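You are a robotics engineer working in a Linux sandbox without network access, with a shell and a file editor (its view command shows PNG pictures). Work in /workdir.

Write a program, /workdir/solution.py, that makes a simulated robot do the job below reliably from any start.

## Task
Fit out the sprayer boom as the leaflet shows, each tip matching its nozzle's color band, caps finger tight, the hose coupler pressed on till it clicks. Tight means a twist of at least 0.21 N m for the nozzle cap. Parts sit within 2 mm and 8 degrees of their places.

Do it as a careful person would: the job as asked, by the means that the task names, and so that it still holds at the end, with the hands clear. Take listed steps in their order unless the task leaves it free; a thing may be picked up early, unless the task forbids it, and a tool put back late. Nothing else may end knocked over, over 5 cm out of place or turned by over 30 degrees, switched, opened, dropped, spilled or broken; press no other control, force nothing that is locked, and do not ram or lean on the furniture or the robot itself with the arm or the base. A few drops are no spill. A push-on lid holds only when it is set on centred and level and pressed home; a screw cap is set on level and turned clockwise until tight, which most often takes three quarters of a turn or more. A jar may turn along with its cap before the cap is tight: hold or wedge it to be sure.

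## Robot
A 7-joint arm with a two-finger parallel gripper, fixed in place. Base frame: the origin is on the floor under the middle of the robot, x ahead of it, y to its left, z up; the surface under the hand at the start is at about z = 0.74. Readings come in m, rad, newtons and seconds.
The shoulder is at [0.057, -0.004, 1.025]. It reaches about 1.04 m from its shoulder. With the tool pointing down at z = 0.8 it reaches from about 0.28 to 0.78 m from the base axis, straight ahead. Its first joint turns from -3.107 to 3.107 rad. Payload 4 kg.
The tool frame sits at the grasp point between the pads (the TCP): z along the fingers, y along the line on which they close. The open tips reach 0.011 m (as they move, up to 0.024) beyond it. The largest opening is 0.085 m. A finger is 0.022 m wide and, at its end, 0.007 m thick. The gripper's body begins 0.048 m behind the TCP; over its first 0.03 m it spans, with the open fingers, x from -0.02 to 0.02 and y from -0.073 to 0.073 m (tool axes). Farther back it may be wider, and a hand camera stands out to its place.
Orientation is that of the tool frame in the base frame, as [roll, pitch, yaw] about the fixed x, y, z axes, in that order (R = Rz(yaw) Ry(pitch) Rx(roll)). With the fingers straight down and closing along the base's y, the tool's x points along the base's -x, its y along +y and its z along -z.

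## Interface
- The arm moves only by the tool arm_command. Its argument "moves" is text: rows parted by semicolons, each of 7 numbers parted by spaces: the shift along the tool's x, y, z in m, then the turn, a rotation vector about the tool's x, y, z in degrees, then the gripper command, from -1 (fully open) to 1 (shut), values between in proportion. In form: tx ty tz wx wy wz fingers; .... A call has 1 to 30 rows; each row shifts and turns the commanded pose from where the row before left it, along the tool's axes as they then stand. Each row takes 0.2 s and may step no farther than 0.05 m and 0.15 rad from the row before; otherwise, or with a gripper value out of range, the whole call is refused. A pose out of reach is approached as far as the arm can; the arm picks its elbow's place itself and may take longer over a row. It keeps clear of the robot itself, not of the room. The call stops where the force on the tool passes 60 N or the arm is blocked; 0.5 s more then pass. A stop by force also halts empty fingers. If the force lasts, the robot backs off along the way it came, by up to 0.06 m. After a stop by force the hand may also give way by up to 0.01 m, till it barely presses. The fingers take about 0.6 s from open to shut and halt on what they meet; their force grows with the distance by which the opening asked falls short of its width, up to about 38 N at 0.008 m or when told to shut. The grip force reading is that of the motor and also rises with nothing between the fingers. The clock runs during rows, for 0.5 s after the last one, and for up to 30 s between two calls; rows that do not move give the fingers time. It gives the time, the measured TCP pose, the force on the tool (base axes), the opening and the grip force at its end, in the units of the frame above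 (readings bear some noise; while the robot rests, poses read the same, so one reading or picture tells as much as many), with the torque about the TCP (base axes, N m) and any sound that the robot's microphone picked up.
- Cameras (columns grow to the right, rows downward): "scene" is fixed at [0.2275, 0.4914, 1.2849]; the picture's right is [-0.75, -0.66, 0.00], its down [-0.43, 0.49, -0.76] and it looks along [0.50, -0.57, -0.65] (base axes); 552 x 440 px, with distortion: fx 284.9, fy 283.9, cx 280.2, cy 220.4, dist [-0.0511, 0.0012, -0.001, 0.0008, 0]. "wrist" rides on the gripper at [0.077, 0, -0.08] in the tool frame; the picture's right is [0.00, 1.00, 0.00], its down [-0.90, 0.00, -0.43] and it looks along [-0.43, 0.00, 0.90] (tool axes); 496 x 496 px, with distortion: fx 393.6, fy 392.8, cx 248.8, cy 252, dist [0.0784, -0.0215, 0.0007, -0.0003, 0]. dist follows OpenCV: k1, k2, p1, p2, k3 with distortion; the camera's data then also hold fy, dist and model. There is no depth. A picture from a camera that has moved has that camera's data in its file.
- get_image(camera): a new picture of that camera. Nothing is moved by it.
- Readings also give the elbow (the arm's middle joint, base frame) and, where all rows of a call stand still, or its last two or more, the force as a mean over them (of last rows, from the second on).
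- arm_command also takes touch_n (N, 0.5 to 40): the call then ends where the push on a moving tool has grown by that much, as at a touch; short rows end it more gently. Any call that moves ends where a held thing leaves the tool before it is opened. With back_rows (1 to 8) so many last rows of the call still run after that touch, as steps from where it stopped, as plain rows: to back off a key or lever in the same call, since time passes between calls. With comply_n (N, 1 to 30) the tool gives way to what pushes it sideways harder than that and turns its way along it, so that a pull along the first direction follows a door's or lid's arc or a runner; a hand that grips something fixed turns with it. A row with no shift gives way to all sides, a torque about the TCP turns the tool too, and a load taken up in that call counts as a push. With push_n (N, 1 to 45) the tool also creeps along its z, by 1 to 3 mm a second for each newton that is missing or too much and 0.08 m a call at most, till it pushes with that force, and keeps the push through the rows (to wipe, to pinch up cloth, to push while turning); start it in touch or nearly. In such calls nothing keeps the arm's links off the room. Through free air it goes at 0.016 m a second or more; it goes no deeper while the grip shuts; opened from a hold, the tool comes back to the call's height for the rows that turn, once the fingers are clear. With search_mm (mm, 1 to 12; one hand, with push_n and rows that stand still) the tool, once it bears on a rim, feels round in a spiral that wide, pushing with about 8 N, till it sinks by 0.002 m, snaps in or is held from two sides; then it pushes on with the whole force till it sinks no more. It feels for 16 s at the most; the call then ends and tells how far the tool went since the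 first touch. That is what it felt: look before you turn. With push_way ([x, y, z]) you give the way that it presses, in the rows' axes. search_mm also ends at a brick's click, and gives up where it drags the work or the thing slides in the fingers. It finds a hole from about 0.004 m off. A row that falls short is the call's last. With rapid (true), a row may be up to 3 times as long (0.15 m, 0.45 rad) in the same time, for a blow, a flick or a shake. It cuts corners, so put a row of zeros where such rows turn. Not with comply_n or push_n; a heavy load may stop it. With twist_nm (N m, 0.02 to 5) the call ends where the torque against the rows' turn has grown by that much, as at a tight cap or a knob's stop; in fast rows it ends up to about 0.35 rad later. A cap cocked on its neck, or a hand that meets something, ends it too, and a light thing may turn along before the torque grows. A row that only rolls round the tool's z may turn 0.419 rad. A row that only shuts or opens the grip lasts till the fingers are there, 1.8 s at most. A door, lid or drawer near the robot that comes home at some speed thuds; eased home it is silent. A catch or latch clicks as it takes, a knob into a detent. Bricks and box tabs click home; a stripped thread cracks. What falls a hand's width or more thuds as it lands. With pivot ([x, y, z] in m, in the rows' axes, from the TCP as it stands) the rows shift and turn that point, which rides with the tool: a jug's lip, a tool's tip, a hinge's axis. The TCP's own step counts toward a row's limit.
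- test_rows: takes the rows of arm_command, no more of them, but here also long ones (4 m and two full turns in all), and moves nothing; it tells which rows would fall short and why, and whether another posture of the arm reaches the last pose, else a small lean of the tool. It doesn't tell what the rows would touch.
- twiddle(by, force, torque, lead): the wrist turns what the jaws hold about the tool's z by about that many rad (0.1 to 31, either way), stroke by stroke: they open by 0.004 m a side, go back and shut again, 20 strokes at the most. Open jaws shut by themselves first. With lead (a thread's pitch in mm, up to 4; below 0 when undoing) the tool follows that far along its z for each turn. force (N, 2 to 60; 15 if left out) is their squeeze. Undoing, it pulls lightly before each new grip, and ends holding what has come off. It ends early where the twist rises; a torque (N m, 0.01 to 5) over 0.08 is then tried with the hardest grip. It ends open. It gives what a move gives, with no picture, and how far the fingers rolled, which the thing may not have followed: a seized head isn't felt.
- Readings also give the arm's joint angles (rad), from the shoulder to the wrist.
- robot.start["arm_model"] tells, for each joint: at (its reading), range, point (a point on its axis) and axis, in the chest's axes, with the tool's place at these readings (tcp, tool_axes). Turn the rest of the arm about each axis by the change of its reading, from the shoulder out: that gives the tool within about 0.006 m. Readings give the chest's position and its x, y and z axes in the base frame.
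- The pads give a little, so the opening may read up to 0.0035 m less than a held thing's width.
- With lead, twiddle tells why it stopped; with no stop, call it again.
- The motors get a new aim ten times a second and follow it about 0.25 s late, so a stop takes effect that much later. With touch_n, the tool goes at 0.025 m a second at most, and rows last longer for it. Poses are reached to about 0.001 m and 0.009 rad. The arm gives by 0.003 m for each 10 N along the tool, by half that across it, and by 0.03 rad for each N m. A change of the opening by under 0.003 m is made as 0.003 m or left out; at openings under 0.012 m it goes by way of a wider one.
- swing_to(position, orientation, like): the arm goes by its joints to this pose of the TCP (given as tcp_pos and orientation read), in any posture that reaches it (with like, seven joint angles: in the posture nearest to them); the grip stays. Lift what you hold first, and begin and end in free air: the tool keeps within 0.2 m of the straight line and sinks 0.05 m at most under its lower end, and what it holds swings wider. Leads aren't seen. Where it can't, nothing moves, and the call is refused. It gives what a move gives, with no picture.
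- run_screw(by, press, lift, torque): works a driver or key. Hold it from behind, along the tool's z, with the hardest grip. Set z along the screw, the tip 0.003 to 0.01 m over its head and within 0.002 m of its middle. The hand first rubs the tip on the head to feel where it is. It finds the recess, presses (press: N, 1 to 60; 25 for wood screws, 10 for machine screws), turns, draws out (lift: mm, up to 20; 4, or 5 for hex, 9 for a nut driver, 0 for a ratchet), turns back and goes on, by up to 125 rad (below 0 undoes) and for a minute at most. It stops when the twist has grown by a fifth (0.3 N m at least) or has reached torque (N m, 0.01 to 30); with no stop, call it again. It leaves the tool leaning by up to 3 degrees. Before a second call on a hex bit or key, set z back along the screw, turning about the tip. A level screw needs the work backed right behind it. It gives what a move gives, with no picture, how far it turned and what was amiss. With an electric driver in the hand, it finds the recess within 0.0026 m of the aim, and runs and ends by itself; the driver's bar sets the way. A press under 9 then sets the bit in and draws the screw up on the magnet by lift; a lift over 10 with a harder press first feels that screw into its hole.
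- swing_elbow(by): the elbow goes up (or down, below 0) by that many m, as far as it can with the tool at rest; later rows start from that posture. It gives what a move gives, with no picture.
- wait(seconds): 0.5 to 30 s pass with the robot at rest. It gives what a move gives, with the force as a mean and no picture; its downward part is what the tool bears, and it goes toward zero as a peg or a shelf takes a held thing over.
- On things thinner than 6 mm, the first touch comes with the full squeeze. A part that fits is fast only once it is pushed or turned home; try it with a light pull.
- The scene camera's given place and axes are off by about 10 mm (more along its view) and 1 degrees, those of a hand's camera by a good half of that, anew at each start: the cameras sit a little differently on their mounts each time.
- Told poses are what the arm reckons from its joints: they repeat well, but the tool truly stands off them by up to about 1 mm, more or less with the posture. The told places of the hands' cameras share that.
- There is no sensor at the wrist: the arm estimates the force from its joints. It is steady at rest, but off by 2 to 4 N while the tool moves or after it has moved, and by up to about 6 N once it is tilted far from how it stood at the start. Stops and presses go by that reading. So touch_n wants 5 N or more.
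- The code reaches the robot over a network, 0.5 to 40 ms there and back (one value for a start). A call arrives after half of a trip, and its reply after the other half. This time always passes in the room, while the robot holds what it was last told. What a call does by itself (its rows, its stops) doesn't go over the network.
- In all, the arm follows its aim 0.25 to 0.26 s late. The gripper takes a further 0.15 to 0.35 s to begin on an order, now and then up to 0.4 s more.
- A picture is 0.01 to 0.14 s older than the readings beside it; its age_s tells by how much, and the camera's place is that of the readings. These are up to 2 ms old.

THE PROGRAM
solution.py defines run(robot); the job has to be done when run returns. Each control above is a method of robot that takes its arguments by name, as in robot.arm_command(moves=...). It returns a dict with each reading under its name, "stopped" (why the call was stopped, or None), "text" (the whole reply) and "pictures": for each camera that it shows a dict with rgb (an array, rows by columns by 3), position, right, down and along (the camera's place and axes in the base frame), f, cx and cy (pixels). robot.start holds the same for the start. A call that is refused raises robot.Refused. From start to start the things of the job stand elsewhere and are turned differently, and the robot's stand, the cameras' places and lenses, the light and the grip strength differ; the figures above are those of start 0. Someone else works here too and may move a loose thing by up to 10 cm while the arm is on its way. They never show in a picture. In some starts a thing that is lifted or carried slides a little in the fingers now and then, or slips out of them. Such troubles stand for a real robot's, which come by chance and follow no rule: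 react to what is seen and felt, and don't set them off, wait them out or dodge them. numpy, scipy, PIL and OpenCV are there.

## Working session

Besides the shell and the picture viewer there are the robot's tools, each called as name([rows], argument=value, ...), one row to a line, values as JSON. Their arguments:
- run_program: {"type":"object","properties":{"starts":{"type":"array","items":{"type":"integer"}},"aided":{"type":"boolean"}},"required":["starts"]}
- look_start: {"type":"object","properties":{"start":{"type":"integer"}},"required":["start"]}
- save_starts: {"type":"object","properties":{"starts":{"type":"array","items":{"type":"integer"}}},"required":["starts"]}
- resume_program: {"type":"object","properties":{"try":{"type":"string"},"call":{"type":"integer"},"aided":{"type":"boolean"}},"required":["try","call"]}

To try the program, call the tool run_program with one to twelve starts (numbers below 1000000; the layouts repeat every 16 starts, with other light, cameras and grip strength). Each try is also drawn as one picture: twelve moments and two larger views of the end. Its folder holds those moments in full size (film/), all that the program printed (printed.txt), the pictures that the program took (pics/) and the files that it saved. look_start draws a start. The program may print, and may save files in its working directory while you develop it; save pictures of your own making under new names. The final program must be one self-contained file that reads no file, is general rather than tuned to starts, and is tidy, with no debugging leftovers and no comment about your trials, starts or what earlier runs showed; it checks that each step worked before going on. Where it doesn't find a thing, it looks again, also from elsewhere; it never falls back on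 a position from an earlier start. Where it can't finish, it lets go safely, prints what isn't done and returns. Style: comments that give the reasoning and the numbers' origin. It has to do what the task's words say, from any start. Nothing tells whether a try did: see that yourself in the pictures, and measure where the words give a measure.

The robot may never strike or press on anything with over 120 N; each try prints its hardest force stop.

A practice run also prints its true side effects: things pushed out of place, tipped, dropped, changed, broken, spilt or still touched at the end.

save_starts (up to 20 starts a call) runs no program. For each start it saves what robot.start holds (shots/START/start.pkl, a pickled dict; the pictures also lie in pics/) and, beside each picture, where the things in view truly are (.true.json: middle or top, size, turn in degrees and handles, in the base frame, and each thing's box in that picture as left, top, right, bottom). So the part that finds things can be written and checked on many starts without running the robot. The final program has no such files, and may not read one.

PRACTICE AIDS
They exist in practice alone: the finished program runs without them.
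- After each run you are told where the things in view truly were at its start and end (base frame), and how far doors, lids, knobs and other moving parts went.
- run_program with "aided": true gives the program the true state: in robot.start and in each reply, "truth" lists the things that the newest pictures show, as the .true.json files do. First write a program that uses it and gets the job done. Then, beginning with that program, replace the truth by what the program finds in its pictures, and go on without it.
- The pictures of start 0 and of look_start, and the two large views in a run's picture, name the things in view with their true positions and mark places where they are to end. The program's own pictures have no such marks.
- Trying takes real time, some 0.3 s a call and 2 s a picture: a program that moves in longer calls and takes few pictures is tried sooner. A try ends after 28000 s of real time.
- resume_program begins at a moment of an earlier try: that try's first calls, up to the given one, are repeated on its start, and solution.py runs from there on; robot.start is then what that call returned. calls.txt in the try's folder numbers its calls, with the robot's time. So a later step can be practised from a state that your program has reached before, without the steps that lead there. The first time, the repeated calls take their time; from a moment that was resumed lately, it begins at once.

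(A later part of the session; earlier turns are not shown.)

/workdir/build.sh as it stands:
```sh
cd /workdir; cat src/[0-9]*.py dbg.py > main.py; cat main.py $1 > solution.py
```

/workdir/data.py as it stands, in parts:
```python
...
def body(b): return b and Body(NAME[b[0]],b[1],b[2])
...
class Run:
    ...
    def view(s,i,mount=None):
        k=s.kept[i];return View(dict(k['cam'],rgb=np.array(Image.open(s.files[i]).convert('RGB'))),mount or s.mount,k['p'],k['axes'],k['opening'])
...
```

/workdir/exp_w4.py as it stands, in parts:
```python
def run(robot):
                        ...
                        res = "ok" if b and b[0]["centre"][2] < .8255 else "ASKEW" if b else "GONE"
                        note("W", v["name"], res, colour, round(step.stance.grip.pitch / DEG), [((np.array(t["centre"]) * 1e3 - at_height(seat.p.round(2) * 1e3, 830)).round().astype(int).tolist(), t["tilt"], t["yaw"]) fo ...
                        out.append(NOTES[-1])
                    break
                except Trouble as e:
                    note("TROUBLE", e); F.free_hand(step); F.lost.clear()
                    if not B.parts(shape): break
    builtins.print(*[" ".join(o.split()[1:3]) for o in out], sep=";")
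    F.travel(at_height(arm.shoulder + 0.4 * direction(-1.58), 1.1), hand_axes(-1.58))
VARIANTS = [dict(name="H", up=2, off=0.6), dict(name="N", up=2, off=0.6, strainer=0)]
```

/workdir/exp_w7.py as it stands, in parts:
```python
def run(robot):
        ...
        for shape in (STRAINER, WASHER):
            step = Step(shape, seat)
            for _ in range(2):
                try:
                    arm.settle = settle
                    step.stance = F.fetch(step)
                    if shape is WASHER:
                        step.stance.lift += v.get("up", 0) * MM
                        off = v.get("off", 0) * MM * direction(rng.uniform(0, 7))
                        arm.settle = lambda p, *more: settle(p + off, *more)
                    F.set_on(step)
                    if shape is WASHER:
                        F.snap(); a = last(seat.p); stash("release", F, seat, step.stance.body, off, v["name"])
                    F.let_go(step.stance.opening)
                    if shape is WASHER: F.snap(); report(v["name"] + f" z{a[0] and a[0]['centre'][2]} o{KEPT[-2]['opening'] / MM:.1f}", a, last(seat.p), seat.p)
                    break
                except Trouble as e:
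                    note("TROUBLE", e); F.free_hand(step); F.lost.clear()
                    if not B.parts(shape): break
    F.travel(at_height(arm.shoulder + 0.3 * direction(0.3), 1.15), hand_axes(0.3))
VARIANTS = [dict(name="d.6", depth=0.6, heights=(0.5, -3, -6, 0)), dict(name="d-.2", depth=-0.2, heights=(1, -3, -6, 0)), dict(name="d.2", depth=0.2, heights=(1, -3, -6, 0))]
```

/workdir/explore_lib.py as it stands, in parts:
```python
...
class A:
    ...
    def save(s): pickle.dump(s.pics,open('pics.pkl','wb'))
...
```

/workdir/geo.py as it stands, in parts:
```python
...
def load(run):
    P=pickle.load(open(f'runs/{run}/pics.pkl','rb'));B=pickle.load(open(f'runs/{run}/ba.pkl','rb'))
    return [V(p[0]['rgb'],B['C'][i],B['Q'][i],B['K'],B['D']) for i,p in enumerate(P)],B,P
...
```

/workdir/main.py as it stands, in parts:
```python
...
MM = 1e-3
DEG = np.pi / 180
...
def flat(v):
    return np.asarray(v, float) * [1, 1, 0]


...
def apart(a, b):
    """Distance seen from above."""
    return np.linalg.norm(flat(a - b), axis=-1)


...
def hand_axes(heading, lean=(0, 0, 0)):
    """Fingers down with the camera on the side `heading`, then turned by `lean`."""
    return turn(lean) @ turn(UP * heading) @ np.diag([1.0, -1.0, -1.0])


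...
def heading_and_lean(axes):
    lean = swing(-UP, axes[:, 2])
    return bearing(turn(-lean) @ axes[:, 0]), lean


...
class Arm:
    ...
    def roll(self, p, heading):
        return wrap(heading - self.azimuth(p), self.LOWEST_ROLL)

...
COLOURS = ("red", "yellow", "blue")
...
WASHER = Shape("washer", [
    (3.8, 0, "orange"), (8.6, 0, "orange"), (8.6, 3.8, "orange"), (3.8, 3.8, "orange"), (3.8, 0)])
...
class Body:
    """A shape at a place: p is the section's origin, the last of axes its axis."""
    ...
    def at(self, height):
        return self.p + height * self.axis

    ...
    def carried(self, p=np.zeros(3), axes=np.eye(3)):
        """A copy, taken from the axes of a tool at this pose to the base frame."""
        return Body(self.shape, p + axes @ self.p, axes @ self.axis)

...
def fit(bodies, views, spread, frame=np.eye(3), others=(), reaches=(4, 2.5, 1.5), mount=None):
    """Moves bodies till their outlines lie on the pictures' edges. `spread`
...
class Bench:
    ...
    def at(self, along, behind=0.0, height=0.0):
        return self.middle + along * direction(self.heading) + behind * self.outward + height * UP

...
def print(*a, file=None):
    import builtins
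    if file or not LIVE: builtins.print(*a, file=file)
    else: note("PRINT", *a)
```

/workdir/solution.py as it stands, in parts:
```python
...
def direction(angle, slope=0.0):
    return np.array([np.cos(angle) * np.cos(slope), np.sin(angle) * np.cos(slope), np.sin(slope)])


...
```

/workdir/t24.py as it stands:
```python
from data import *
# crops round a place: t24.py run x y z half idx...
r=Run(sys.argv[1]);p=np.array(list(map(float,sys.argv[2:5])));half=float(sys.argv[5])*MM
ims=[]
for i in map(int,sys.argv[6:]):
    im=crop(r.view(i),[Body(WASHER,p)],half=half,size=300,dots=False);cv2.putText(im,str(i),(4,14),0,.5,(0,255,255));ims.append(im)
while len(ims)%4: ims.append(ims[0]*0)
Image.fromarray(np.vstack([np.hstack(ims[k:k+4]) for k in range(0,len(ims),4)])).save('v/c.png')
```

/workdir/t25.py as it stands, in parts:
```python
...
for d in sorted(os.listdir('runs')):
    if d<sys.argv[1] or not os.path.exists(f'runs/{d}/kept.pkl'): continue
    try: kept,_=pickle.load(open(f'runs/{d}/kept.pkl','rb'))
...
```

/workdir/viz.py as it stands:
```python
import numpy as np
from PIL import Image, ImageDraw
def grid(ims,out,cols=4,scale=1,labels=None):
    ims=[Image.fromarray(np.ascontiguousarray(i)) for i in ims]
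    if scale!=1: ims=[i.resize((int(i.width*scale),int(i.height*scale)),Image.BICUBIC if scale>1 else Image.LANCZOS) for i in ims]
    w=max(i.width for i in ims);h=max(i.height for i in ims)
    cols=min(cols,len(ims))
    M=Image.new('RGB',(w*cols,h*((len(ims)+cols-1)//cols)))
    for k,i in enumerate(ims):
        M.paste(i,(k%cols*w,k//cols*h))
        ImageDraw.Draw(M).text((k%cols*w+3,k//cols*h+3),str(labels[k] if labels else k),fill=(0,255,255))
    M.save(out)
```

run_program(starts=[337,353,369,385,401,417,433,449,465,481,497,513], aided=true)

```text
start 337: the program ran to its end; ended at 502 s after 225 calls; force stops 0; side effects: none; picture: runs/050_start337/film.png
truly, at the start (base frame, m): nozzle strainer middle [0.333, -0.627, 0.756], turned 90.0 degrees; sealing washer middle [0.402, -0.554, 0.769], turned 178.0 degrees; red spray tip middle [0.267, -0.527, 0.748], turned 99.0 degrees; sealing washer middle [0.362, -0.552, 0.769], turned 178.0 degrees; yellow spray tip middle [0.206, -0.547, 0.748], turned 26.0 degrees; nozzle strainer middle [0.495, -0.494, 0.756], turned 14.0 degrees; sealing washer middle [0.322, -0.55, 0.769], turned 178.0 degrees; nozzle cap middle [0.4, -0.48, 0.748], turned 161.0 degrees; nozzle cap middle [0.01, -0.566, 0.748], turned -151.0 degrees; nozzle cap middle [0.148, -0.5, 0.748], turned -55.0 degrees; hose coupler middle [0.239, -0.611, 0.755], turned 27.0 degrees; nozzle rack middle [0.422, -0.554, 0.756], turned 178.0 degrees
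truly, at the end (base frame, m): nozzle cap middle [0.4, -0.48, 0.748], turned 161.0 degrees; nozzle cap middle [0.01, -0.566, 0.748], turned -151.0 degrees; nozzle cap middle [0.148, -0.5, 0.748], turned -55.0 degrees; hose coupler middle [0.239, -0.611, 0.755], turned 27.0 degrees

start 353: the program ran to its end; ended at 510 s after 241 calls; force stops 0; side effects: none; picture: runs/050_start353/film.png
truly, at the start (base frame, m): nozzle strainer middle [0.333, -0.627, 0.756], turned 90.0 degrees; sealing washer middle [0.402, -0.554, 0.769], turned 178.0 degrees; red spray tip middle [0.267, -0.527, 0.748], turned 99.0 degrees; nozzle strainer middle [0.224, -0.672, 0.764], turned -135.0 degrees; sealing washer middle [0.362, -0.552, 0.769], turned 178.0 degrees; yellow spray tip middle [0.206, -0.547, 0.748], turned 26.0 degrees; nozzle strainer middle [0.495, -0.494, 0.756], turned 14.0 degrees; sealing washer middle [0.322, -0.55, 0.769], turned 178.0 degrees; blue spray tip middle [0.007, -0.63, 0.748], turned -103.0 degrees; nozzle cap middle [0.4, -0.48, 0.748], turned 161.0 degrees; nozzle cap middle [0.01, -0.566, 0.748], turned -151.0 degrees; nozzle cap middle [0.148, -0.5, 0.748], turned -55.0 degrees; hose coupler middle [0.239, -0.611, 0.755], turned 27.0 degrees; nozzle rack middle [0.422, -0.554, 0.756], turned 178.0 degrees
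truly, at the end (base frame, m): sealing washer middle [0.063, -0.688, 0.828], turned 9.0 degrees; red spray tip middle [0.267, -0.527, 0.748], turned 99.0 degrees; sealing washer middle [0.25, -0.69, 0.824], turned 151.0 degrees; yellow spray tip middle [0.206, -0.547, 0.748], turned 26.0 degrees; sealing washer middle [0.44, -0.69, 0.824], turned 164.0 degrees; blue spray tip middle [0.007, -0.63, 0.748], turned -103.0 degrees; nozzle cap middle [0.4, -0.48, 0.748], turned 161.0 degrees; nozzle cap middle [0.01, -0.566, 0.748], turned -151.0 degrees; nozzle cap middle [0.148, -0.5, 0.748], turned -55.0 degrees; hose coupler middle [0.239, -0.611, 0.755], turned 27.0 degrees

start 369: the program ran to its end; ended at 489 s after 223 calls; force stops 0; side effects: none; picture: runs/050_start369/film.png
truly, at the start (base frame, m): nozzle strainer middle [0.333, -0.627, 0.756], turned 90.0 degrees; sealing washer middle [0.402, -0.554, 0.769], turned 178.0 degrees; red spray tip middle [0.267, -0.527, 0.748], turned 99.0 degrees; nozzle strainer middle [0.224, -0.672, 0.764], turned -135.0 degrees; sealing washer middle [0.362, -0.552, 0.769], turned 178.0 degrees; yellow spray tip middle [0.206, -0.547, 0.748], turned 26.0 degrees; nozzle strainer middle [0.495, -0.494, 0.756], turned 14.0 degrees; sealing washer middle [0.322, -0.55, 0.769], turned 178.0 degrees; blue spray tip middle [0.007, -0.63, 0.748], turned -103.0 degrees; nozzle cap middle [0.4, -0.48, 0.748], turned 161.0 degrees; nozzle cap middle [0.01, -0.566, 0.748], turned -151.0 degrees; nozzle cap middle [0.148, -0.5, 0.748], turned -55.0 degrees; hose coupler middle [0.239, -0.611, 0.755], turned 27.0 degrees; nozzle rack middle [0.422, -0.554, 0.756], turned 178.0 degrees
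truly, at the end (base frame, m): nozzle strainer middle [0.44, -0.69, 0.806], turned 89.0 degrees; sealing washer middle [0.402, -0.554, 0.769], turned 178.0 degrees; red spray tip middle [0.267, -0.527, 0.748], turned 99.0 degrees; sealing washer middle [0.25, -0.69, 0.824], turned 150.0 degrees; yellow spray tip middle [0.206, -0.547, 0.748], turned 26.0 degrees; sealing washer middle [0.06, -0.69, 0.824], turned 105.0 degrees; blue spray tip middle [0.007, -0.63, 0.748], turned -103.0 degrees; nozzle cap middle [0.4, -0.48, 0.748], turned 161.0 degrees; nozzle cap middle [0.01, -0.566, 0.748], turned -151.0 degrees; nozzle cap middle [0.148, -0.5, 0.748], turned -55.0 degrees; hose coupler middle [0.239, -0.611, 0.755], turned 27.0 degrees

start 385: the program ran to its end; ended at 371 s after 164 calls; force stops 0; side effects: none; picture: runs/050_start385/film.png
truly, at the start (base frame, m): nozzle strainer middle [0.333, -0.627, 0.756], turned 90.0 degrees; sealing washer middle [0.402, -0.554, 0.769], turned 178.0 degrees; red spray tip middle [0.267, -0.527, 0.748], turned 99.0 degrees; nozzle strainer middle [0.224, -0.672, 0.764], turned -135.0 degrees; sealing washer middle [0.362, -0.552, 0.769], turned 178.0 degrees; yellow spray tip middle [0.206, -0.547, 0.748], turned 26.0 degrees; nozzle strainer middle [0.495, -0.494, 0.756], turned 14.0 degrees; sealing washer middle [0.322, -0.55, 0.769], turned 178.0 degrees; blue spray tip middle [0.007, -0.63, 0.748], turned -103.0 degrees; nozzle cap middle [0.4, -0.48, 0.748], turned 161.0 degrees; nozzle cap middle [0.01, -0.566, 0.748], turned -151.0 degrees; nozzle cap middle [0.148, -0.5, 0.748], turned -55.0 degrees; hose coupler middle [0.239, -0.611, 0.755], turned 27.0 degrees
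truly, at the end (base frame, m): nozzle cap middle [0.4, -0.48, 0.748], turned 161.0 degrees; nozzle cap middle [0.01, -0.566, 0.748], turned -151.0 degrees; nozzle cap middle [0.148, -0.5, 0.748], turned -55.0 degrees; hose coupler middle [0.239, -0.611, 0.755], turned 27.0 degrees

start 401: the program ran to its end; ended at 364 s after 156 calls; force stops 0; side effects: none; picture: runs/050_start401/film.png
truly, at the start (base frame, m): nozzle strainer middle [0.333, -0.627, 0.756], turned 90.0 degrees; sealing washer middle [0.402, -0.554, 0.769], turned 178.0 degrees; red spray tip middle [0.267, -0.527, 0.748], turned 99.0 degrees; sealing washer middle [0.362, -0.552, 0.769], turned 178.0 degrees; yellow spray tip middle [0.206, -0.547, 0.748], turned 26.0 degrees; nozzle strainer middle [0.495, -0.494, 0.756], turned 14.0 degrees; sealing washer middle [0.322, -0.55, 0.769], turned 178.0 degrees; nozzle cap middle [0.4, -0.48, 0.748], turned 161.0 degrees; nozzle cap middle [0.01, -0.566, 0.748], turned -151.0 degrees; nozzle cap middle [0.148, -0.5, 0.748], turned -55.0 degrees; hose coupler middle [0.239, -0.611, 0.755], turned 27.0 degrees; nozzle rack middle [0.422, -0.554, 0.756], turned 178.0 degrees
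truly, at the end (base frame, m): nozzle cap middle [0.4, -0.48, 0.748], turned 161.0 degrees; nozzle cap middle [0.01, -0.566, 0.748], turned -151.0 degrees; nozzle cap middle [0.148, -0.5, 0.748], turned -55.0 degrees

start 417: the program ran to its end; ended at 515 s after 239 calls; force stops 0; side effects: none; picture: runs/050_start417/film.png
truly, at the start (base frame, m): nozzle strainer middle [0.333, -0.627, 0.756], turned 90.0 degrees; sealing washer middle [0.402, -0.554, 0.769], turned 178.0 degrees; red spray tip middle [0.267, -0.527, 0.748], turned 99.0 degrees; nozzle strainer middle [0.224, -0.672, 0.764], turned -135.0 degrees; sealing washer middle [0.362, -0.552, 0.769], turned 178.0 degrees; yellow spray tip middle [0.206, -0.547, 0.748], turned 26.0 degrees; nozzle strainer middle [0.495, -0.494, 0.756], turned 14.0 degrees; sealing washer middle [0.322, -0.55, 0.769], turned 178.0 degrees; blue spray tip middle [0.007, -0.63, 0.748], turned -103.0 degrees; nozzle cap middle [0.4, -0.48, 0.748], turned 161.0 degrees; nozzle cap middle [0.01, -0.566, 0.748], turned -151.0 degrees; nozzle cap middle [0.148, -0.5, 0.748], turned -55.0 degrees; hose coupler middle [0.239, -0.611, 0.755], turned 27.0 degrees
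truly, at the end (base frame, m): sealing washer middle [0.06, -0.691, 0.824], turned -77.0 degrees; red spray tip middle [0.267, -0.527, 0.748], turned 99.0 degrees; sealing washer middle [0.361, -0.554, 0.769], turned -179.0 degrees; yellow spray tip middle [0.206, -0.547, 0.748], turned 26.0 degrees; nozzle strainer middle [0.249, -0.69, 0.806], turned -20.0 degrees; sealing washer middle [0.44, -0.69, 0.824], turned 166.0 degrees; blue spray tip middle [0.007, -0.63, 0.748], turned -103.0 degrees; nozzle cap middle [0.4, -0.48, 0.748], turned 161.0 degrees; nozzle cap middle [0.01, -0.566, 0.748], turned -151.0 degrees; nozzle cap middle [0.148, -0.5, 0.748], turned -55.0 degrees; hose coupler middle [0.239, -0.611, 0.755], turned 27.0 degrees

start 433: the program ran to its end; ended at 482 s after 224 calls; force stops 0; side effects: none; picture: runs/050_start433/film.png
truly, at the start (base frame, m): nozzle strainer middle [0.333, -0.627, 0.756], turned 90.0 degrees; red spray tip middle [0.267, -0.527, 0.748], turned 99.0 degrees; nozzle strainer middle [0.224, -0.672, 0.764], turned -135.0 degrees; yellow spray tip middle [0.206, -0.547, 0.748], turned 26.0 degrees; nozzle strainer middle [0.495, -0.494, 0.756], turned 14.0 degrees; sealing washer middle [0.322, -0.55, 0.769], turned 178.0 degrees; blue spray tip middle [0.007, -0.63, 0.748], turned -103.0 degrees; nozzle cap middle [0.4, -0.48, 0.748], turned 161.0 degrees; nozzle cap middle [0.01, -0.566, 0.748], turned -151.0 degrees; nozzle cap middle [0.148, -0.5, 0.748], turned -55.0 degrees; hose coupler middle [0.239, -0.611, 0.755], turned 27.0 degrees
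truly, at the end (base frame, m): sealing washer middle [0.402, -0.554, 0.769], turned -180.0 degrees; red spray tip middle [0.267, -0.527, 0.748], turned 99.0 degrees; nozzle strainer middle [0.06, -0.69, 0.806], turned -150.0 degrees; sealing washer middle [0.25, -0.689, 0.824], turned 150.0 degrees; yellow spray tip middle [0.206, -0.547, 0.748], turned 26.0 degrees; sealing washer middle [0.439, -0.69, 0.824], turned 166.0 degrees; blue spray tip middle [0.007, -0.63, 0.748], turned -103.0 degrees; nozzle cap middle [0.4, -0.48, 0.748], turned 161.0 degrees; nozzle cap middle [0.01, -0.566, 0.748], turned -151.0 degrees; nozzle cap middle [0.148, -0.5, 0.748], turned -55.0 degrees; hose coupler middle [0.239, -0.611, 0.755], turned 27.0 degrees

start 449: the program ran to its end; ended at 527 s after 249 calls; force stops 0; side effects: none; picture: runs/050_start449/film.png
truly, at the start (base frame, m): nozzle strainer middle [0.333, -0.627, 0.756], turned 90.0 degrees; red spray tip middle [0.267, -0.527, 0.748], turned 99.0 degrees; sealing washer middle [0.362, -0.552, 0.769], turned 178.0 degrees; yellow spray tip middle [0.206, -0.547, 0.748], turned 26.0 degrees; sealing washer middle [0.322, -0.55, 0.769], turned 178.0 degrees; blue spray tip middle [0.007, -0.63, 0.748], turned -103.0 degrees; nozzle cap middle [0.4, -0.48, 0.748], turned 161.0 degrees; nozzle cap middle [0.01, -0.566, 0.748], turned -151.0 degrees; nozzle cap middle [0.148, -0.5, 0.748], turned -55.0 degrees; hose coupler middle [0.239, -0.611, 0.755], turned 27.0 degrees; wound spool middle [-0.4, -0.6, 0.765], turned -180.0 degrees
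truly, at the end (base frame, m): nozzle cap middle [0.4, -0.48, 0.748], turned 161.0 degrees; nozzle cap middle [0.01, -0.566, 0.748], turned -151.0 degrees; nozzle cap middle [0.148, -0.5, 0.748], turned -55.0 degrees; hose coupler middle [0.239, -0.611, 0.755], turned 27.0 degrees

start 465: the program ran to its end; ended at 638 s after 294 calls; force stops 0; side effects: none; picture: runs/050_start465/film.png
truly, at the start (base frame, m): nozzle strainer middle [0.333, -0.627, 0.756], turned 90.0 degrees; sealing washer middle [0.402, -0.554, 0.769], turned 178.0 degrees; red spray tip middle [0.267, -0.527, 0.748], turned 99.0 degrees; nozzle strainer middle [0.224, -0.672, 0.764], turned -135.0 degrees; sealing washer middle [0.362, -0.552, 0.769], turned 178.0 degrees; yellow spray tip middle [0.206, -0.547, 0.748], turned 26.0 degrees; nozzle strainer middle [0.495, -0.494, 0.756], turned 14.0 degrees; sealing washer middle [0.322, -0.55, 0.769], turned 178.0 degrees; nozzle cap middle [0.4, -0.48, 0.748], turned 161.0 degrees; nozzle cap middle [0.01, -0.566, 0.748], turned -151.0 degrees; nozzle cap middle [0.148, -0.5, 0.748], turned -55.0 degrees; hose coupler middle [0.239, -0.611, 0.755], turned 27.0 degrees
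truly, at the end (base frame, m): nozzle strainer middle [0.426, -0.61, 0.747], turned 100.0 degrees; nozzle cap middle [0.4, -0.48, 0.748], turned 161.0 degrees; nozzle cap middle [0.01, -0.566, 0.748], turned -151.0 degrees; nozzle cap middle [0.148, -0.5, 0.748], turned -55.0 degrees

start 481: the program ran to its end; ended at 355 s after 153 calls; force stops 0; side effects: none; picture: runs/050_start481/film.png
truly, at the start (base frame, m): nozzle strainer middle [0.333, -0.627, 0.756], turned 90.0 degrees; sealing washer middle [0.402, -0.554, 0.769], turned 178.0 degrees; red spray tip middle [0.267, -0.527, 0.748], turned 99.0 degrees; nozzle strainer middle [0.224, -0.672, 0.764], turned -135.0 degrees; sealing washer middle [0.362, -0.552, 0.769], turned 178.0 degrees; yellow spray tip middle [0.206, -0.547, 0.748], turned 26.0 degrees; nozzle strainer middle [0.495, -0.494, 0.756], turned 14.0 degrees; sealing washer middle [0.322, -0.55, 0.769], turned 178.0 degrees; blue spray tip middle [0.007, -0.63, 0.748], turned -103.0 degrees; nozzle cap middle [0.4, -0.48, 0.748], turned 161.0 degrees; nozzle cap middle [0.01, -0.566, 0.748], turned -151.0 degrees; nozzle cap middle [0.148, -0.5, 0.748], turned -55.0 degrees; hose coupler middle [0.239, -0.611, 0.755], turned 27.0 degrees; bump knob middle [-0.32, -0.51, 0.751], turned -180.0 degrees
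truly, at the end (base frame, m): nozzle cap middle [0.4, -0.48, 0.748], turned 161.0 degrees; nozzle cap middle [0.01, -0.566, 0.748], turned -151.0 degrees; nozzle cap middle [0.148, -0.5, 0.748], turned -55.0 degrees

start 497: the program ran to its end; ended at 520 s after 237 calls; force stops 0; side effects: none; picture: runs/050_start497/film.png
truly, at the start (base frame, m): nozzle strainer middle [0.333, -0.627, 0.756], turned 90.0 degrees; nozzle strainer middle [0.495, -0.494, 0.756], turned 14.0 degrees; nozzle cap middle [0.4, -0.48, 0.748], turned 161.0 degrees; nozzle cap middle [0.01, -0.566, 0.748], turned -151.0 degrees; nozzle cap middle [0.148, -0.5, 0.748], turned -55.0 degrees; hose coupler middle [0.239, -0.611, 0.755], turned 27.0 degrees
truly, at the end (base frame, m): nozzle cap middle [0.4, -0.48, 0.748], turned 161.0 degrees; nozzle cap middle [0.01, -0.566, 0.748], turned -151.0 degrees; nozzle cap middle [0.148, -0.5, 0.748], turned -55.0 degrees; hose coupler middle [0.239, -0.611, 0.755], turned 27.0 degrees

start 513: the program ran to its end; ended at 372 s after 162 calls; force stops 0; side effects: none; picture: runs/050_start513/film.png
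truly, at the start (base frame, m): nozzle strainer middle [0.333, -0.627, 0.756], turned 90.0 degrees; sealing washer middle [0.402, -0.554, 0.769], turned 178.0 degrees; red spray tip middle [0.267, -0.527, 0.748], turned 99.0 degrees; nozzle strainer middle [0.224, -0.672, 0.764], turned -135.0 degrees; sealing washer middle [0.362, -0.552, 0.769], turned 178.0 degrees; yellow spray tip middle [0.206, -0.547, 0.748], turned 26.0 degrees; nozzle strainer middle [0.495, -0.494, 0.756], turned 14.0 degrees; sealing washer middle [0.322, -0.55, 0.769], turned 178.0 degrees; blue spray tip middle [0.007, -0.63, 0.748], turned -103.0 degrees; nozzle cap middle [0.4, -0.48, 0.748], turned 161.0 degrees; nozzle cap middle [0.01, -0.566, 0.748], turned -151.0 degrees; nozzle cap middle [0.148, -0.5, 0.748], turned -55.0 degrees; hose coupler middle [0.239, -0.611, 0.755], turned 27.0 degrees
truly, at the end (base frame, m): sealing washer middle [0.06, -0.69, 0.824], turned 136.0 degrees; red spray tip middle [0.267, -0.527, 0.748], turned 99.0 degrees; sealing washer middle [0.25, -0.69, 0.824], turned 151.0 degrees; yellow spray tip middle [0.206, -0.547, 0.748], turned 26.0 degrees; sealing washer middle [0.44, -0.69, 0.824], turned 165.0 degrees; blue spray tip middle [0.007, -0.63, 0.748], turned -103.0 degrees; nozzle cap middle [0.4, -0.48, 0.748], turned 161.0 degrees; nozzle cap middle [0.01, -0.566, 0.748], turned -151.0 degrees; nozzle cap middle [0.148, -0.5, 0.748], turned -55.0 degrees; hose coupler middle [0.239, -0.611, 0.755], turned 27.0 degrees
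```

```bash
cd /workdir && grep -HE "^(NOZ|TROUBLE)" runs/050*/log.txt | sed -E 's/runs.050_start//; s/.log.txt:(NOZ)?/ /' | sort -k2,2 -s
```

```text
353  d-.2 z0.83 o16.6 [1, 0] ([0, 0, -3], 0) 0.806 4 33
401  d-.2 z0.83 o17.2 [1, 0] ([-1, 0, -3], 0) 0.806 4 32
433  d-.2 z0.829 o16.4 [0, 0] ([0, 1, -5], 0) 0.806 4 33
449  d-.2 z0.829 o17.1 [-1, 0] ([1, -1, -5], 0) 0.806 3 72
513  d-.2 z0.83 o17.3 [0, 0] ([0, 0, -3], 0) 0.806 2 38
337  d.2 z0.829 o17.3 [1, 0] ([-1, 1, -4], 0) 0.806 0 70
353  d.2 z0.83 o17.0 [142, -1] ([3, 2, 1], 145) 0.806 0 72
369  d.2 z0.83 o16.8 [1, 0] ([0, -1, -4], 0) 0.806 0 30
385  d.2 z0.83 o17.6 [1, 0] ([0, 0, -4], 0) 0.806 3 32
401  d.2 z0.831 o17.2 [-75, 12] ([1, 0, -3], 180) 0.806 1 26
417  d.2 z0.831 o17.1 [0, 0] ([0, 0, -4], 0) 0.806 1 26
433  d.2 z0.83 o16.9 [0, 0] ([-1, 0, -5], 0) 0.806 2 26
449  d.2 z0.83 o16.8 [-1, 0] ([0, 0, -4], 0) 0.806 1 26
465  d.2 z0.83 o17.3 [-6, None] ([0, 0, -5], 0) None 1 102
481  d.2 z0.83 o16.8 [0, 0] ([1, 0, -3], 0) 0.806 0 32
497  d.2 z0.83 o16.7 [-1, 1] ([0, 0, -4], 0) 0.806 1 26
513  d.2 z0.832 o17.3 [-1, 0] ([0, 0, -3], 0) 0.806 2 26
337  d.6 z0.83 o17.3 [-4, 47] ([-2, 0, -2], 17) 0.806 2 31
353  d.6 z0.832 o17.0 [3, 0] ([0, 0, -4], 0) 0.806 1 26
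369  d.6 z0.83 o17.2 [1, 0] ([0, 0, -4], 0) 0.806 3 69
385  d.6 z0.832 o17.3 [-1, 0] ([0, 0, -4], 0) 0.806 2 26
417  d.6 z0.829 o14.8 [2, 0] ([0, -1, -4], 0) 0.806 0 69
449  d.6 z0.83 o17.1 [3, 0] ([1, 0, -4], 0) 0.806 4 33
465  d.6 z0.831 o17.3 [-1, 1] ([0, 0, -3], 0) 0.806 3 31
481  d.6 z0.832 o17.3 [-1, 0] ([0, 0, -4], 0) 0.806 1 26
497  d.6 z0.83 o16.7 [None, -9] None 0.806 3 33
513  d.6 z0.831 o17.3 [1, 0] ([0, 0, -3], 0) 0.806 1 32
337 TROUBLE the washer did not go onto its seat
337 TROUBLE the washer is not between the pads
353 TROUBLE the washer is not between the pads
369 TROUBLE the washer is not between the pads
369 TROUBLE the washer is not between the pads
385 TROUBLE the washer is not between the pads
401 TROUBLE the washer is not between the pads
417 TROUBLE a move ended early (stopped in row 5: the held thing left the tool; the commanded pose is now the measured one)
417 TROUBLE the washer is not between the pads
433 TROUBLE the washer is not between the pads
433 TROUBLE the washer did not come up
449 TROUBLE the washer did not come up
465 TROUBLE the washer did not come up
465 TROUBLE the washer is not between the pads
465 TROUBLE the strainer is not where it was seen
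465 TROUBLE the strainer is not where it was seen
481 TROUBLE the washer is not between the pads
497 TROUBLE the washer is not between the pads
497 TROUBLE the washer did not come up
```

```bash
cd /workdir && cat > t29.py <<'E'
from data import *
rows=[]
for d in sorted(os.listdir('runs')):
    if d<'020' or d[:3] in('039','047') or not os.path.exists(f'runs/{d}/kept.pkl'): continue
    try: kept,_=pickle.load(open(f'runs/{d}/kept.pkl','rb'))
    except Exception: continue
    for i,k in enumerate(kept[:-1]):
        if k.get('held') and k['held'][0]==sys.argv[1] and k['truth'] and not kept[i+1].get('held') and k.get('bench'):
            w=[t for t in k['truth'] if sys.argv[1] in t['name'] and np.linalg.norm(t['centre']-(k['p']+k['axes']@k['held'][1]))<.02]
            if not w: continue
            c=np.array(w[0]['centre'])
            col=[n for n,b in k['bench']['nozzles'].items() if apart(b[1],c)<.005]
            if not col or apart(kept[i+1]['p'],c)>.03: continue
            near=lambda ks,name,r=.03:[t for q in ks for t in q['truth'] or [] if name in t['name'] and apart(np.array(t['centre']),c)<r]
            a=near(kept[i+1:i+2],sys.argv[1]);s0=near([kept[i-1],k],'strainer');s1=near(kept[i+1:i+2],'strainer')
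            dy=(a[0]['yaw']-w[0]['yaw']+180)%360-180 if a else 999
            sev=not a or a[0]['tilt']>2 or bool(s1 and s1[0]['centre'][2]>.808)
            rows.append([int(d[:3]),int(d.split('start')[1].split('_')[0]),COLOURS.index(col[0]),w[0]['yaw'],w[0]['tilt'],s0[0]['yaw'] if s0 else np.nan,heading_and_lean(k['axes'])[0]/DEG,k['opening']/MM,dy,sev])
R=np.array(rows);np.save('v/rel.npy',R);an=(abs(R[:,8])>=7)|(R[:,9]>0);sev=R[:,9]>0
print(len(R),an.sum(),sev.sum())
if sys.argv[1]=='washer':
  print(R[sev].astype(int))
  for nm,ang in(('yaw',R[:,3]),('yaw-strainer',R[:,3]-R[:,5]),('yaw-hand',R[:,3]-R[:,6]),('strainer',R[:,5]),('hand',R[:,6])):
    ok=np.isfinite(ang)
    for y in(an,sev):
        y=y[ok]-y[ok].mean();Z=[(abs((y*np.exp(1j*n*ang[ok]*DEG)).sum())**2/(y*y).sum(),n) for n in range(1,50)]
        print(nm,[(round(float(z),1),n) for z,n in sorted(Z)[::-1][:3]])
  o=R[:,7];ok=(o>16.9)&(R[:,0]!=50);y=o[ok]-o[ok].mean();print('opening',sorted([(round(float(abs((y*np.exp(1j*n*(R[ok,3]-R[ok,6])*DEG)).sum())**2/(y*y).sum()),1),n) for n in range(1,50)])[::-1][:3])
for c in range(3): print(COLOURS[c],(R[:,2]==c).sum(),an[R[:,2]==c].sum(),sev[R[:,2]==c].sum())
for t in sorted(set(R[:,4])): print('tilt',t,(R[:,4]==t).sum(),an[R[:,4]==t].sum(),sev[R[:,4]==t].sum(),end='; ')
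E
python t29.py washer 2>&1 | grep -v Warn; python t29.py strainer
```

```text
216 36 23
[[  20    1    0  166    2   -1  -61   17  999    1]
 [  20    5    0 -119    2 -159   20   17  999    1]
 [  20    7    1  -31    1 -148   13   16  -27    1]
 [  26   12    0  159    3  -63  -60   17  122    1]
 [  26   13    1  -71  180 -125    9   15    3    1]
 [  26   14    1  -37    3 -152    8   16   -3    1]
 [  27   13    0 -117    2 -149   24   17   12    1]
 [  34   29    0 -116    2 -150   24   17  999    1]
 [  41  209    2  129    1  -30  -90   17   51    1]
 [  41  214    1 -126    1 -117   19   17  999    1]
 [  42  218    1 -116    1  -85   16   17  -48    1]
 [  42  218    1   40  180  -89   15   15   -2    1]
 [  42  237    1 -138    2  -56    8   17  -34    1]
 [  49  321    0  160    1   90  -61   17  999    1]
 [  49  322    2 -140    1  -62   -7   17  -39    1]
 [  49  323    1 -112    1   92   12   17  999    1]
 [  49  327    2 -139    1  176   -3   16  -62    1]
 [  49  328    0  -88    2  -24   36   17  999    1]
 [  49  329    1 -117    1   27   20   17  999    1]
 [  50  337    1  147    2  -10  -74   17   -4    1]
 [  50  353    2 -133    0 -151  -89   17  142    1]
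 [  50  401    0  162    1   85  -60   17  -75    1]
 [  50  497    1  150    3    6  -74   16  999    1]]
yaw [(5.6, 30), (4.4, 25), (4.4, 26)]
yaw [(2.1, 18), (2.1, 22), (2.0, 34)]
yaw-strainer [(5.0, 26), (3.1, 6), (2.8, 18)]
yaw-strainer [(5.0, 26), (3.2, 29), (2.7, 6)]
yaw-hand [(1.8, 49), (1.7, 42), (1.5, 46)]
yaw-hand [(2.2, 10), (1.6, 49), (1.6, 1)]
strainer [(8.2, 46), (6.1, 34), (4.6, 1)]
strainer [(3.0, 46), (2.7, 34), (2.6, 11)]
hand [(3.3, 17), (3.0, 26), (2.7, 25)]
hand [(4.2, 10), (3.0, 9), (2.9, 14)]
opening [(41.9, 16), (41.5, 15), (40.8, 17)]
red 85 11 8
yellow 68 15 11
blue 63 10 4
tilt 0.0 22 1 1; tilt 1.0 74 17 10; tilt 2.0 81 13 7; tilt 3.0 28 3 3; tilt 4.0 8 0 0; tilt 5.0 1 0 0; tilt 180.0 2 2 2; 
163 60 0
red 62 20 0
yellow 49 19 0
blue 52 21 0
tilt 0.0 31 13 0; tilt 1.0 121 44 0; tilt 2.0 10 2 0; tilt 3.0 1 1 0; 
```

```bash
cd /workdir && cat > mock.py <<'E'
import mujoco,numpy as np,sys,itertools
from scipy.spatial.transform import Rotation as R
from multiprocessing import Pool
def ring(n,ri,ro,z0,z1,k=1):
    return ''.join(f'<geom type="box" size="{(ro-ri)/2e3} {k*ro*np.tan(np.pi/n)/1e3} {(z1-z0)/2e3}" pos="{(ro+ri)/2e3*np.cos(a)} {(ro+ri)/2e3*np.sin(a)} {(z0+z1)/2e3}" euler="0 0 {np.degrees(a)}"/>' for a in np.arange(n)*2*np.pi/n)
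def chamfer(n):
    return ''.join(f'<geom type="box" size=".0005 {10.3*np.tan(np.pi/n)/1e3} .0007" pos="{.01035*np.cos(a)} {.01035*np.sin(a)} -.00085" quat="{" ".join(map(str,np.roll(R.from_euler("yz",[np.pi/4,a]).as_quat(),1)))}"/>' for a in np.arange(n)*2*np.pi/n)
def wedge(name,n,sec):
    v=' '.join(f'{r/1e3} {s*r*np.tan(np.pi/n)/1e3} {z/1e3}' for r,z in sec for s in(-1,1))
    return f'<mesh name="{name}" vertex="{v}"/>',''.join(f'<geom type="mesh" mesh="{name}" euler="0 0 {a}"/>' for a in np.arange(n)*360/n)
def model(w,b,f,mu,tc,ns):
    A,W=wedge('w',16,[(3.8,-2),(8.55,-2),(8.55,2),(3.8,2)]);A2,B=wedge('b',16,[(9.6,-8),(12,-8),(12,0),(10.4,0),(9.6,-1)])
    if w=='box': W=ring(16,3.8,8.55,-2,2)
    if b=='box': B=ring(16,9.6,12,-8,-1)+chamfer(16)
    Fl='<geom type="cylinder" size="0.00865 0.001"/>' if f=='cyl' else ring(12,3.4,8.55,-1,1)
    return mujoco.MjModel.from_xml_string(f'''<mujoco><option timestep=".002" cone="elliptic" impratio="10" integrator="implicitfast" noslip_iterations="{ns}"/><asset>{A}{A2}</asset><default><geom solref="{tc} 1" solimp="0.95 0.99 0.001" friction="{mu}" condim="4"/></default><worldbody>
    {B}{ring(16,6.5,12,-40,-8)}
    <body pos="0 0 -0.007"><freejoint/>{Fl}<geom type="cylinder" size="0.0052 0.015" pos="0 0 -0.016"/></body>
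    <body pos="0 0 0.003"><freejoint/>{W}</body></worldbody></mujoco>''')
def trial(a,N=60):
    M=model(*a);D=mujoco.MjData(M);rng=np.random.default_rng(1);out=[]
    for _ in range(N):
        mujoco.mj_resetData(M,D);bn=rng.uniform(0,7);D.qpos[:2]=rng.normal(0,3e-4,2)
        D.qpos[7:10]=[*rng.normal(0,4e-4,2),rng.uniform(2.5,4)/1e3]
        D.qpos[10:14]=np.roll((R.from_rotvec(np.radians(rng.uniform(0,3))*np.array([np.cos(bn),np.sin(bn),0]))*R.from_rotvec([0,0,rng.uniform(0,7)])).as_quat(),1)
        v=0
        for _ in range(70): mujoco.mj_step(M,D);v=max(v,np.linalg.norm(D.qvel[6:9]))
        out.append([v>.6,abs(D.qpos[9]+.004)>.001,D.qpos[2]>-.005])
    return a,np.sum(out,0)
if __name__=='__main__':
    for r in Pool(2).imap(trial,list(itertools.product(('box','mesh'),('box','mesh'),('cyl','ring'),(1.0,),(.004,.01),(0,3)))):
        if r[1].any(): print(*r)
E
time OMP_NUM_THREADS=1 python mock.py
```

```text
('box', 'box', 'cyl', 1.0, 0.004, 0) [0 1 0]
('box', 'box', 'cyl', 1.0, 0.004, 3) [0 1 0]
('box', 'box', 'ring', 1.0, 0.004, 0) [0 1 0]WARNING: Insufficient arena memory for the number of constraints generated. Increase arena memory allocation above 14M bytes. Time = 0.0740.

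multiprocessing.pool.RemoteTraceback: 
"""
Traceback (most recent call last):
  File "/workdir/mock.py", line 27, in trial
    for _ in range(70): mujoco.mj_step(M,D);v=max(v,np.linalg.norm(D.qvel[6:9]))
                        ~~~~~~~~~~~~~~^^^^^
mujoco.FatalError: mj_stackAlloc: out of memory, stack overflow at PrimalAllocate, line 1119
  max = 142520, available = 142496, requested = 193152
 nefc = 1312, ncon = 328
"""

The above exception was the direct cause of the following exception:

Traceback (most recent call last):
  File "/workdir/mock.py", line 31, in <module>
    for r in Pool(2).imap(trial,list(itertools.product(('box','mesh'),('box','mesh'),('cyl','ring'),(1.0,),(.004,.01),(0,3)))):
             ~~~~~~~~~~~~^^^^^^^^^^^^^^^^^^^^^^^^^^^^^^^^^^^^^^^^^^^^^^^^^^^^^^^^^^^^^^^^^^^^^^^^^^^^^^^^^^^^^^^^^^^^^^^^^^^^^
mujoco.FatalError: mj_stackAlloc: out of memory, stack overflow at PrimalAllocate, line 1119
  max = 142520, available = 142496, requested = 193152
 nefc = 1312, ncon = 328

real	0m8.203s
user	0m14.082s
sys	0m0.097s
```

```bash
cd /workdir && rm -f MUJOCO_LOG.TXT; grep -h "^TAB" runs/047*/log.txt | awk '{printf "%s ",$2}' | tr -d '[,'; echo; grep -h "^NOZ" runs/047*/log.txt | cut -c5- | tr '\n' ';'; echo; cat exp_w5.py | cut -c1-240; for d in runs/04[3-6]*; do echo $d $(grep -cE "^(FL|DROP|W5|REL)" $d/log.txt); tail -n 3 $d/log.txt | cut -c1-150; done
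```

```text
4 -2 3 4 3 1 2 2 -1 2 -3 0 4 -6 1 3 3 4 2 1 -2 4 -1 -4 2 2 -3 3 0 -2 2 3 2 1 -2 0 
0 [-1, 0] ([1, -1, -4], 0) 0.806 0;0 [6, 0] ([0, 0, -4], 0) 0.806 6;0 [None, -1] None 0.806 0;-10 [2, 0] ([0, 0, -4], 0) 0.806 0;0 [1, 0] ([0, 0, -4], 0) 0.806 0;0 [6, None] ([0, 0, 2], 22) None 1;0 [0, 0] ([2, 0, -4], 0) 0.806 0;-10 [0, 0] ([0, -1, -4], 0) 0.806 0;0 [0, 0] ([0, 0, -4], 0) 0.806 1;0 [0, 0] ([0, 0, -4], 0) 0.806 0;0 [0, 0] ([1, 0, -3], 0) 0.806 1;-10 [1, 0] ([0, 0, -4], 0) 0.806 0;0 [0, 0] ([0, 0, -4], 0) 0.806 0;0 [0, 0] ([0, 0, -4], 0) 0.806 1;0 [-2, None] ([1, 1, -2], 17) None 0;0 [0, 0] ([0, 1, -4], 0) 0.806 0;-10 [-3, 0] ([1, 0, -4], 0) 0.806 0;0 [0, 0] ([0, -1, -4], 0) 0.806 0;1 [0, 0] ([0, -1, -4], 0) 0.806 0;0 [-42, 0] ([0, -2, -3], 0) 0.806 0;0 [0, 0] ([0, 0, -3], 0) 0.806 0;-10 [-2, 0] ([0, 0, -4], 0) 0.806 1;0 [0, 0] ([0, 0, -4], 0) 0.806 0;0 [0, 0] ([0, 1, -4], 0) 0.806 0;0 [0, 0] ([0, 0, -4], 0) 0.806 1;0 [1, 0] ([1, -1, -3], 0) 0.806 1;0 [0, 0] ([1, 0, -4], 0) 0.806 0;

def run(robot):
    F = Fitter(robot); F.survey(); arm, B = F.arm, F.bench; F.planner = P = Planner(arm, B, F.mount)
    rng = np.random.default_rng()
    def truth(p):
        T = [t for t in robot.get_image(camera="wrist")["truth"] if apart(np.array(t["centre"]), p) < 0.03]
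        return [next((t for t in T if n in t["name"]), None) for n in ("washer", "strainer")]
    for colour in ("yellow", "blue", "red"):
        seat = B.nozzles[colour]
        try:
            step = Step(CAP, seat); step.stance = F.fetch(step); F.set_on(step); F.let_go(step.stance.opening)
            high = Body(seat.shape, seat.at(8 * MM))
            step = Step(STRAINER, high); step.tries = 9; step.stance = F.fetch(step); step.stance.lift = 1.5 * MM; F.set_on(step); F.let_go(step.stance.opening)
            B.fitted.append(Body(CAP, seat.at(-2 * MM)))
            part = B.parts(WASHER)[0]; g = Grip(part, 0, 0); F.take(cheapest(P.stances(g, part)))
            p, A = g.pose(Body(WASHER, seat.at(10 * MM)), arm.azimuth(seat.p))
            F.travel(p + 30 * MM * UP, A); last = truth(seat.p); up = 0; note("SERIES", last)
            for n in range(30):
                h = rng.choice([3, 5, 7.5, 11]) if n else 3
                arm.move(p + (h + up) * MM * UP, A); o = arm.opening
                arm.set_opening(26 * MM); F.grip = None; heard = arm.reading.get("heard")
                w, s = truth(seat.p)
                d = [int((a["yaw"] - b["yaw"] + 180) % 360 - 180) if a and b else None for a, b in zip((w, s), last)]; last = w, s or last[1]
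                note("DROP", h, round(o / MM, 1), d, w and (np.round((w["centre"] - seat.p) / MM).astype(int).tolist(), w["tilt"]), s and (s["centre"][2], s["tilt"]), heard)
                if not w or w["tilt"] > 8 or w["centre"][2] < seat.p[2] + 10.5 * MM: break
                up = 1.4
                arm.move(p + flat(w["centre"] - seat.p) + up * MM * UP, A); arm.set_opening(13.5 * MM)
                if not arm.holds(): note("NOHOLD"); break
        except Trouble as e: note("TROUBLE", e)
        F.let_go(0.045)
    F.travel(at_height(arm.shoulder + 0.4 * direction(arm.azimuth(arm.p)), 1.1), hand_axes(arm.azimuth(arm.p)))
runs/043_start237
runs/044_start237
runs/045_start240 60
DROP 3.000 15.200 [1, 0] ([0, 1, 12], 0) (0.822, 0) None
DROP 3.000 14.900 [0, 0] ([-1, 0, 12], 0) (0.822, 0) None
DROP 11.000 15.200 [-1, 0] ([-1, 0, 12], 0) (0.822, 0) None
runs/045_start256 90
DROP 5.000 15.200 [0, 0] ([0, 0, 12], 0) (0.822, 0) None
DROP 3.000 15.200 [0, 0] ([1, 0, 12], 0) (0.822, 0) None
DROP 11.000 15.200 [0, 0] ([-1, -1, 12], 0) (0.822, 0) None
runs/045_start272 25
DROP 7.500 14.800 [0, 0] ([0, 0, 12], 0) (0.822, 0) None
  STOP stopped in row 2: the held thing left the tool; the commanded pose is now the measured one  stopped in row 2: the held thing left the tool; the
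NOHOLD
runs/046_start237grep: runs/043_start237/log.txt: No such file or directory
tail: cannot open 'runs/043_start237/log.txt' for reading: No such file or directory
grep: runs/044_start237/log.txt: No such file or directory
tail: cannot open 'runs/044_start237/log.txt' for reading: No such file or directory
grep: runs/046_start237/log.txt: No such file or directory
tail: cannot open 'runs/046_start237/log.txt' for reading: No such file or directory
```

```bash
cd /workdir && cat > t30.py <<'E'
from data import *
from multiprocessing import Pool
def one(n):
    r=Run(n);out=[]
    for s in r.stash:
        if s['tag']!='release': continue
        i=s['n']-1;k0,k=r.kept[i],r.kept[i+1];seat=body(s['more'][0]);goal=body(s['more'][1])
        held=body(k0['held']).carried(k0['p'],k0['axes']);A=hand_axes(heading_and_lean(k['axes'])[0])
        v=r.view(i);n0=seat.carried();w0=held.carried();q1=fit([w0],[v],[1,1,0,0,0,0],others=[seat]);q2=fit([n0],[v],[1,1,0,0,0,0],others=[w0])
        v=r.view(i+1);fit([seat],[v],[1,1,0,0,0,0]);w=Body(WASHER,seat.at(-6*MM));q=fit([w],[v],[1,1,0,0,0,0],others=[seat])
        g=lambda kk:[t for t in kk['truth'] or [] if 'washer' in t['name'] and apart(np.array(t['centre']),seat.p)<.02]
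        a,b=g(k0),g(k)
        kick=(b[0]['yaw']-a[0]['yaw']+180)%360-180 if b and a else 999
        out.append([*(flat(held.p-goal.p)@A)[:2]/MM,*(flat(w0.p-n0.p)@A)[:2]/MM,*(flat(w.p-seat.p)@A)[:2]/MM,(held.p-seat.p)[2]/MM,kick])
    return out
if __name__=='__main__':
    R=np.array(sum(Pool(2).map(one,[d for d in sorted(os.listdir('runs')) if d[:3] in sys.argv[1:]]),[]))
    print('pose xy | picture xy | rest xy | h | kick');print(R[np.lexsort((abs(R[:,-1]),R[:,-2]>5))])
E
OMP_NUM_THREADS=1 python t30.py 049; python t24.py 049_start327 0.69 -0.04 0.826 18 36 37 38 26
```

```text
pose xy | picture xy | rest xy | h | kick
[[ -0.45   0.39  -0.63   0.38  -0.39  -0.17   2.37   0.  ]
 [  0.6    1.01   0.46   0.84  -0.07  -0.03   1.25   0.  ]
 [ -0.56   0.67  -1.2    0.51   0.7   -0.19   1.27   0.  ]
 [ -0.03   0.79  -0.27   1.01  -0.14   0.12   2.32  -1.  ]
 [ -0.64   1.    -0.77   0.96   0.01   0.43   1.69   1.  ]
 [  0.18  -0.88  -0.06  -0.75  -0.19  -0.26   2.26   1.  ]
 [  0.96   0.9    1.25   1.2   -0.29  -0.31   3.39   2.  ]
 [  0.74  -0.7    0.66  -0.43   0.1   -0.05   1.11  -2.  ]
 [  0.96  -0.46   1.24  -0.38   0.53  -0.15   1.6    2.  ]
 [ -0.64  -0.83  -0.8   -0.79  -0.6   -0.43   1.45   2.  ]
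 [ -0.49  -0.54  -0.82  -0.58  -0.34   0.45   1.92   2.  ]
 [  0.52  -0.81   0.35  -0.8    0.06  -0.51   2.33   3.  ]
 [ -0.55   0.68  -0.67   0.61  -0.22   0.22   1.43   3.  ]
 [ -0.89  -0.1   -0.8   -0.    -0.8   -0.08   1.25   3.  ]
 [ -0.91  -0.06  -1.14  -0.02  -0.66   0.28   2.47   4.  ]
 [  1.16  -0.46   0.64  -0.4    0.    -0.12   3.1   -6.  ]
 [  0.87   0.84   0.69   0.55   0.88  -0.57   2.14  -9.  ]
 [  1.58  -0.19   1.25  -0.06   0.31   0.14   1.51  10.  ]
 [  0.67   0.98   0.92   1.19  -0.44   0.08   1.27 -11.  ]
 [  1.23   0.39   0.66   0.18   0.02  -0.02   1.72  13.  ]
 [  0.74  -0.54   0.57  -0.49   0.33   0.18   1.09 -62.  ]
 [  0.51  -0.46   0.44  -0.73   0.     0.     3.77 999.  ]
 [  0.71  -0.14   0.43  -0.08   0.     0.     1.76 999.  ]
 [ -0.05   0.08  -0.38  -0.14  -0.2   -0.25   9.61   2.  ]
 [  0.28  -0.05   0.4    0.19   0.15  -0.04   9.62   3.  ]
 [ -0.     0.14  -0.04   0.25   0.23   0.13   9.55  -3.  ]
 [ -0.04  -0.55  -0.36  -0.49  -0.48   0.     8.93   4.  ]
 [  0.24  -0.09   0.1   -0.11   0.28   0.27   9.7   -4.  ]
 [ -0.37   0.17  -0.46   0.61  -0.33   0.45   9.04   5.  ]
 [ -0.06   0.08   0.31   0.21  -0.32   0.25  10.57   5.  ]
 [ -0.29  -0.04  -0.17   0.15   0.06   0.03   9.65   7.  ]
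 [  0.04  -0.23  -0.85  -0.43  -0.16  -0.     9.4   27.  ]
 [ -0.13   0.22  -0.16   0.14  -0.5   -1.79   9.29 -39.  ]
 [ -0.22  -0.11  -0.25   0.11   0.     0.     9.46 999.  ]
 [  0.05  -0.27  -0.17  -0.31   0.     0.     9.01 999.  ]]
```

View /workdir/v/c.png

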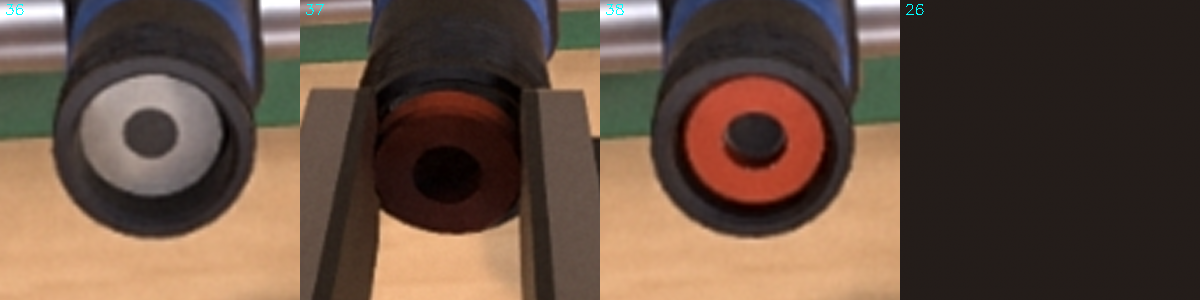

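```bash
cd /workdir && python - <<'E'
s=open('exp_w7.py').read()
s=s.replace('direction(rng.uniform(0, 7))','direction(step.stance.heading)')
s=s[:s.index('VARIANTS = ')]+'VARIANTS = [dict(name="back", off=-0.8)]\n'
s=s.replace('0.3 * direction(0.3), 1.15), hand_axes(0.3)','0.4 * direction(-1.58), 1.1), hand_axes(-1.58)')
open('exp_w7.py','w').write(s)
E
sh build.sh exp_w7.py; python -m py_compile solution.py
```

```text
(no output)
```

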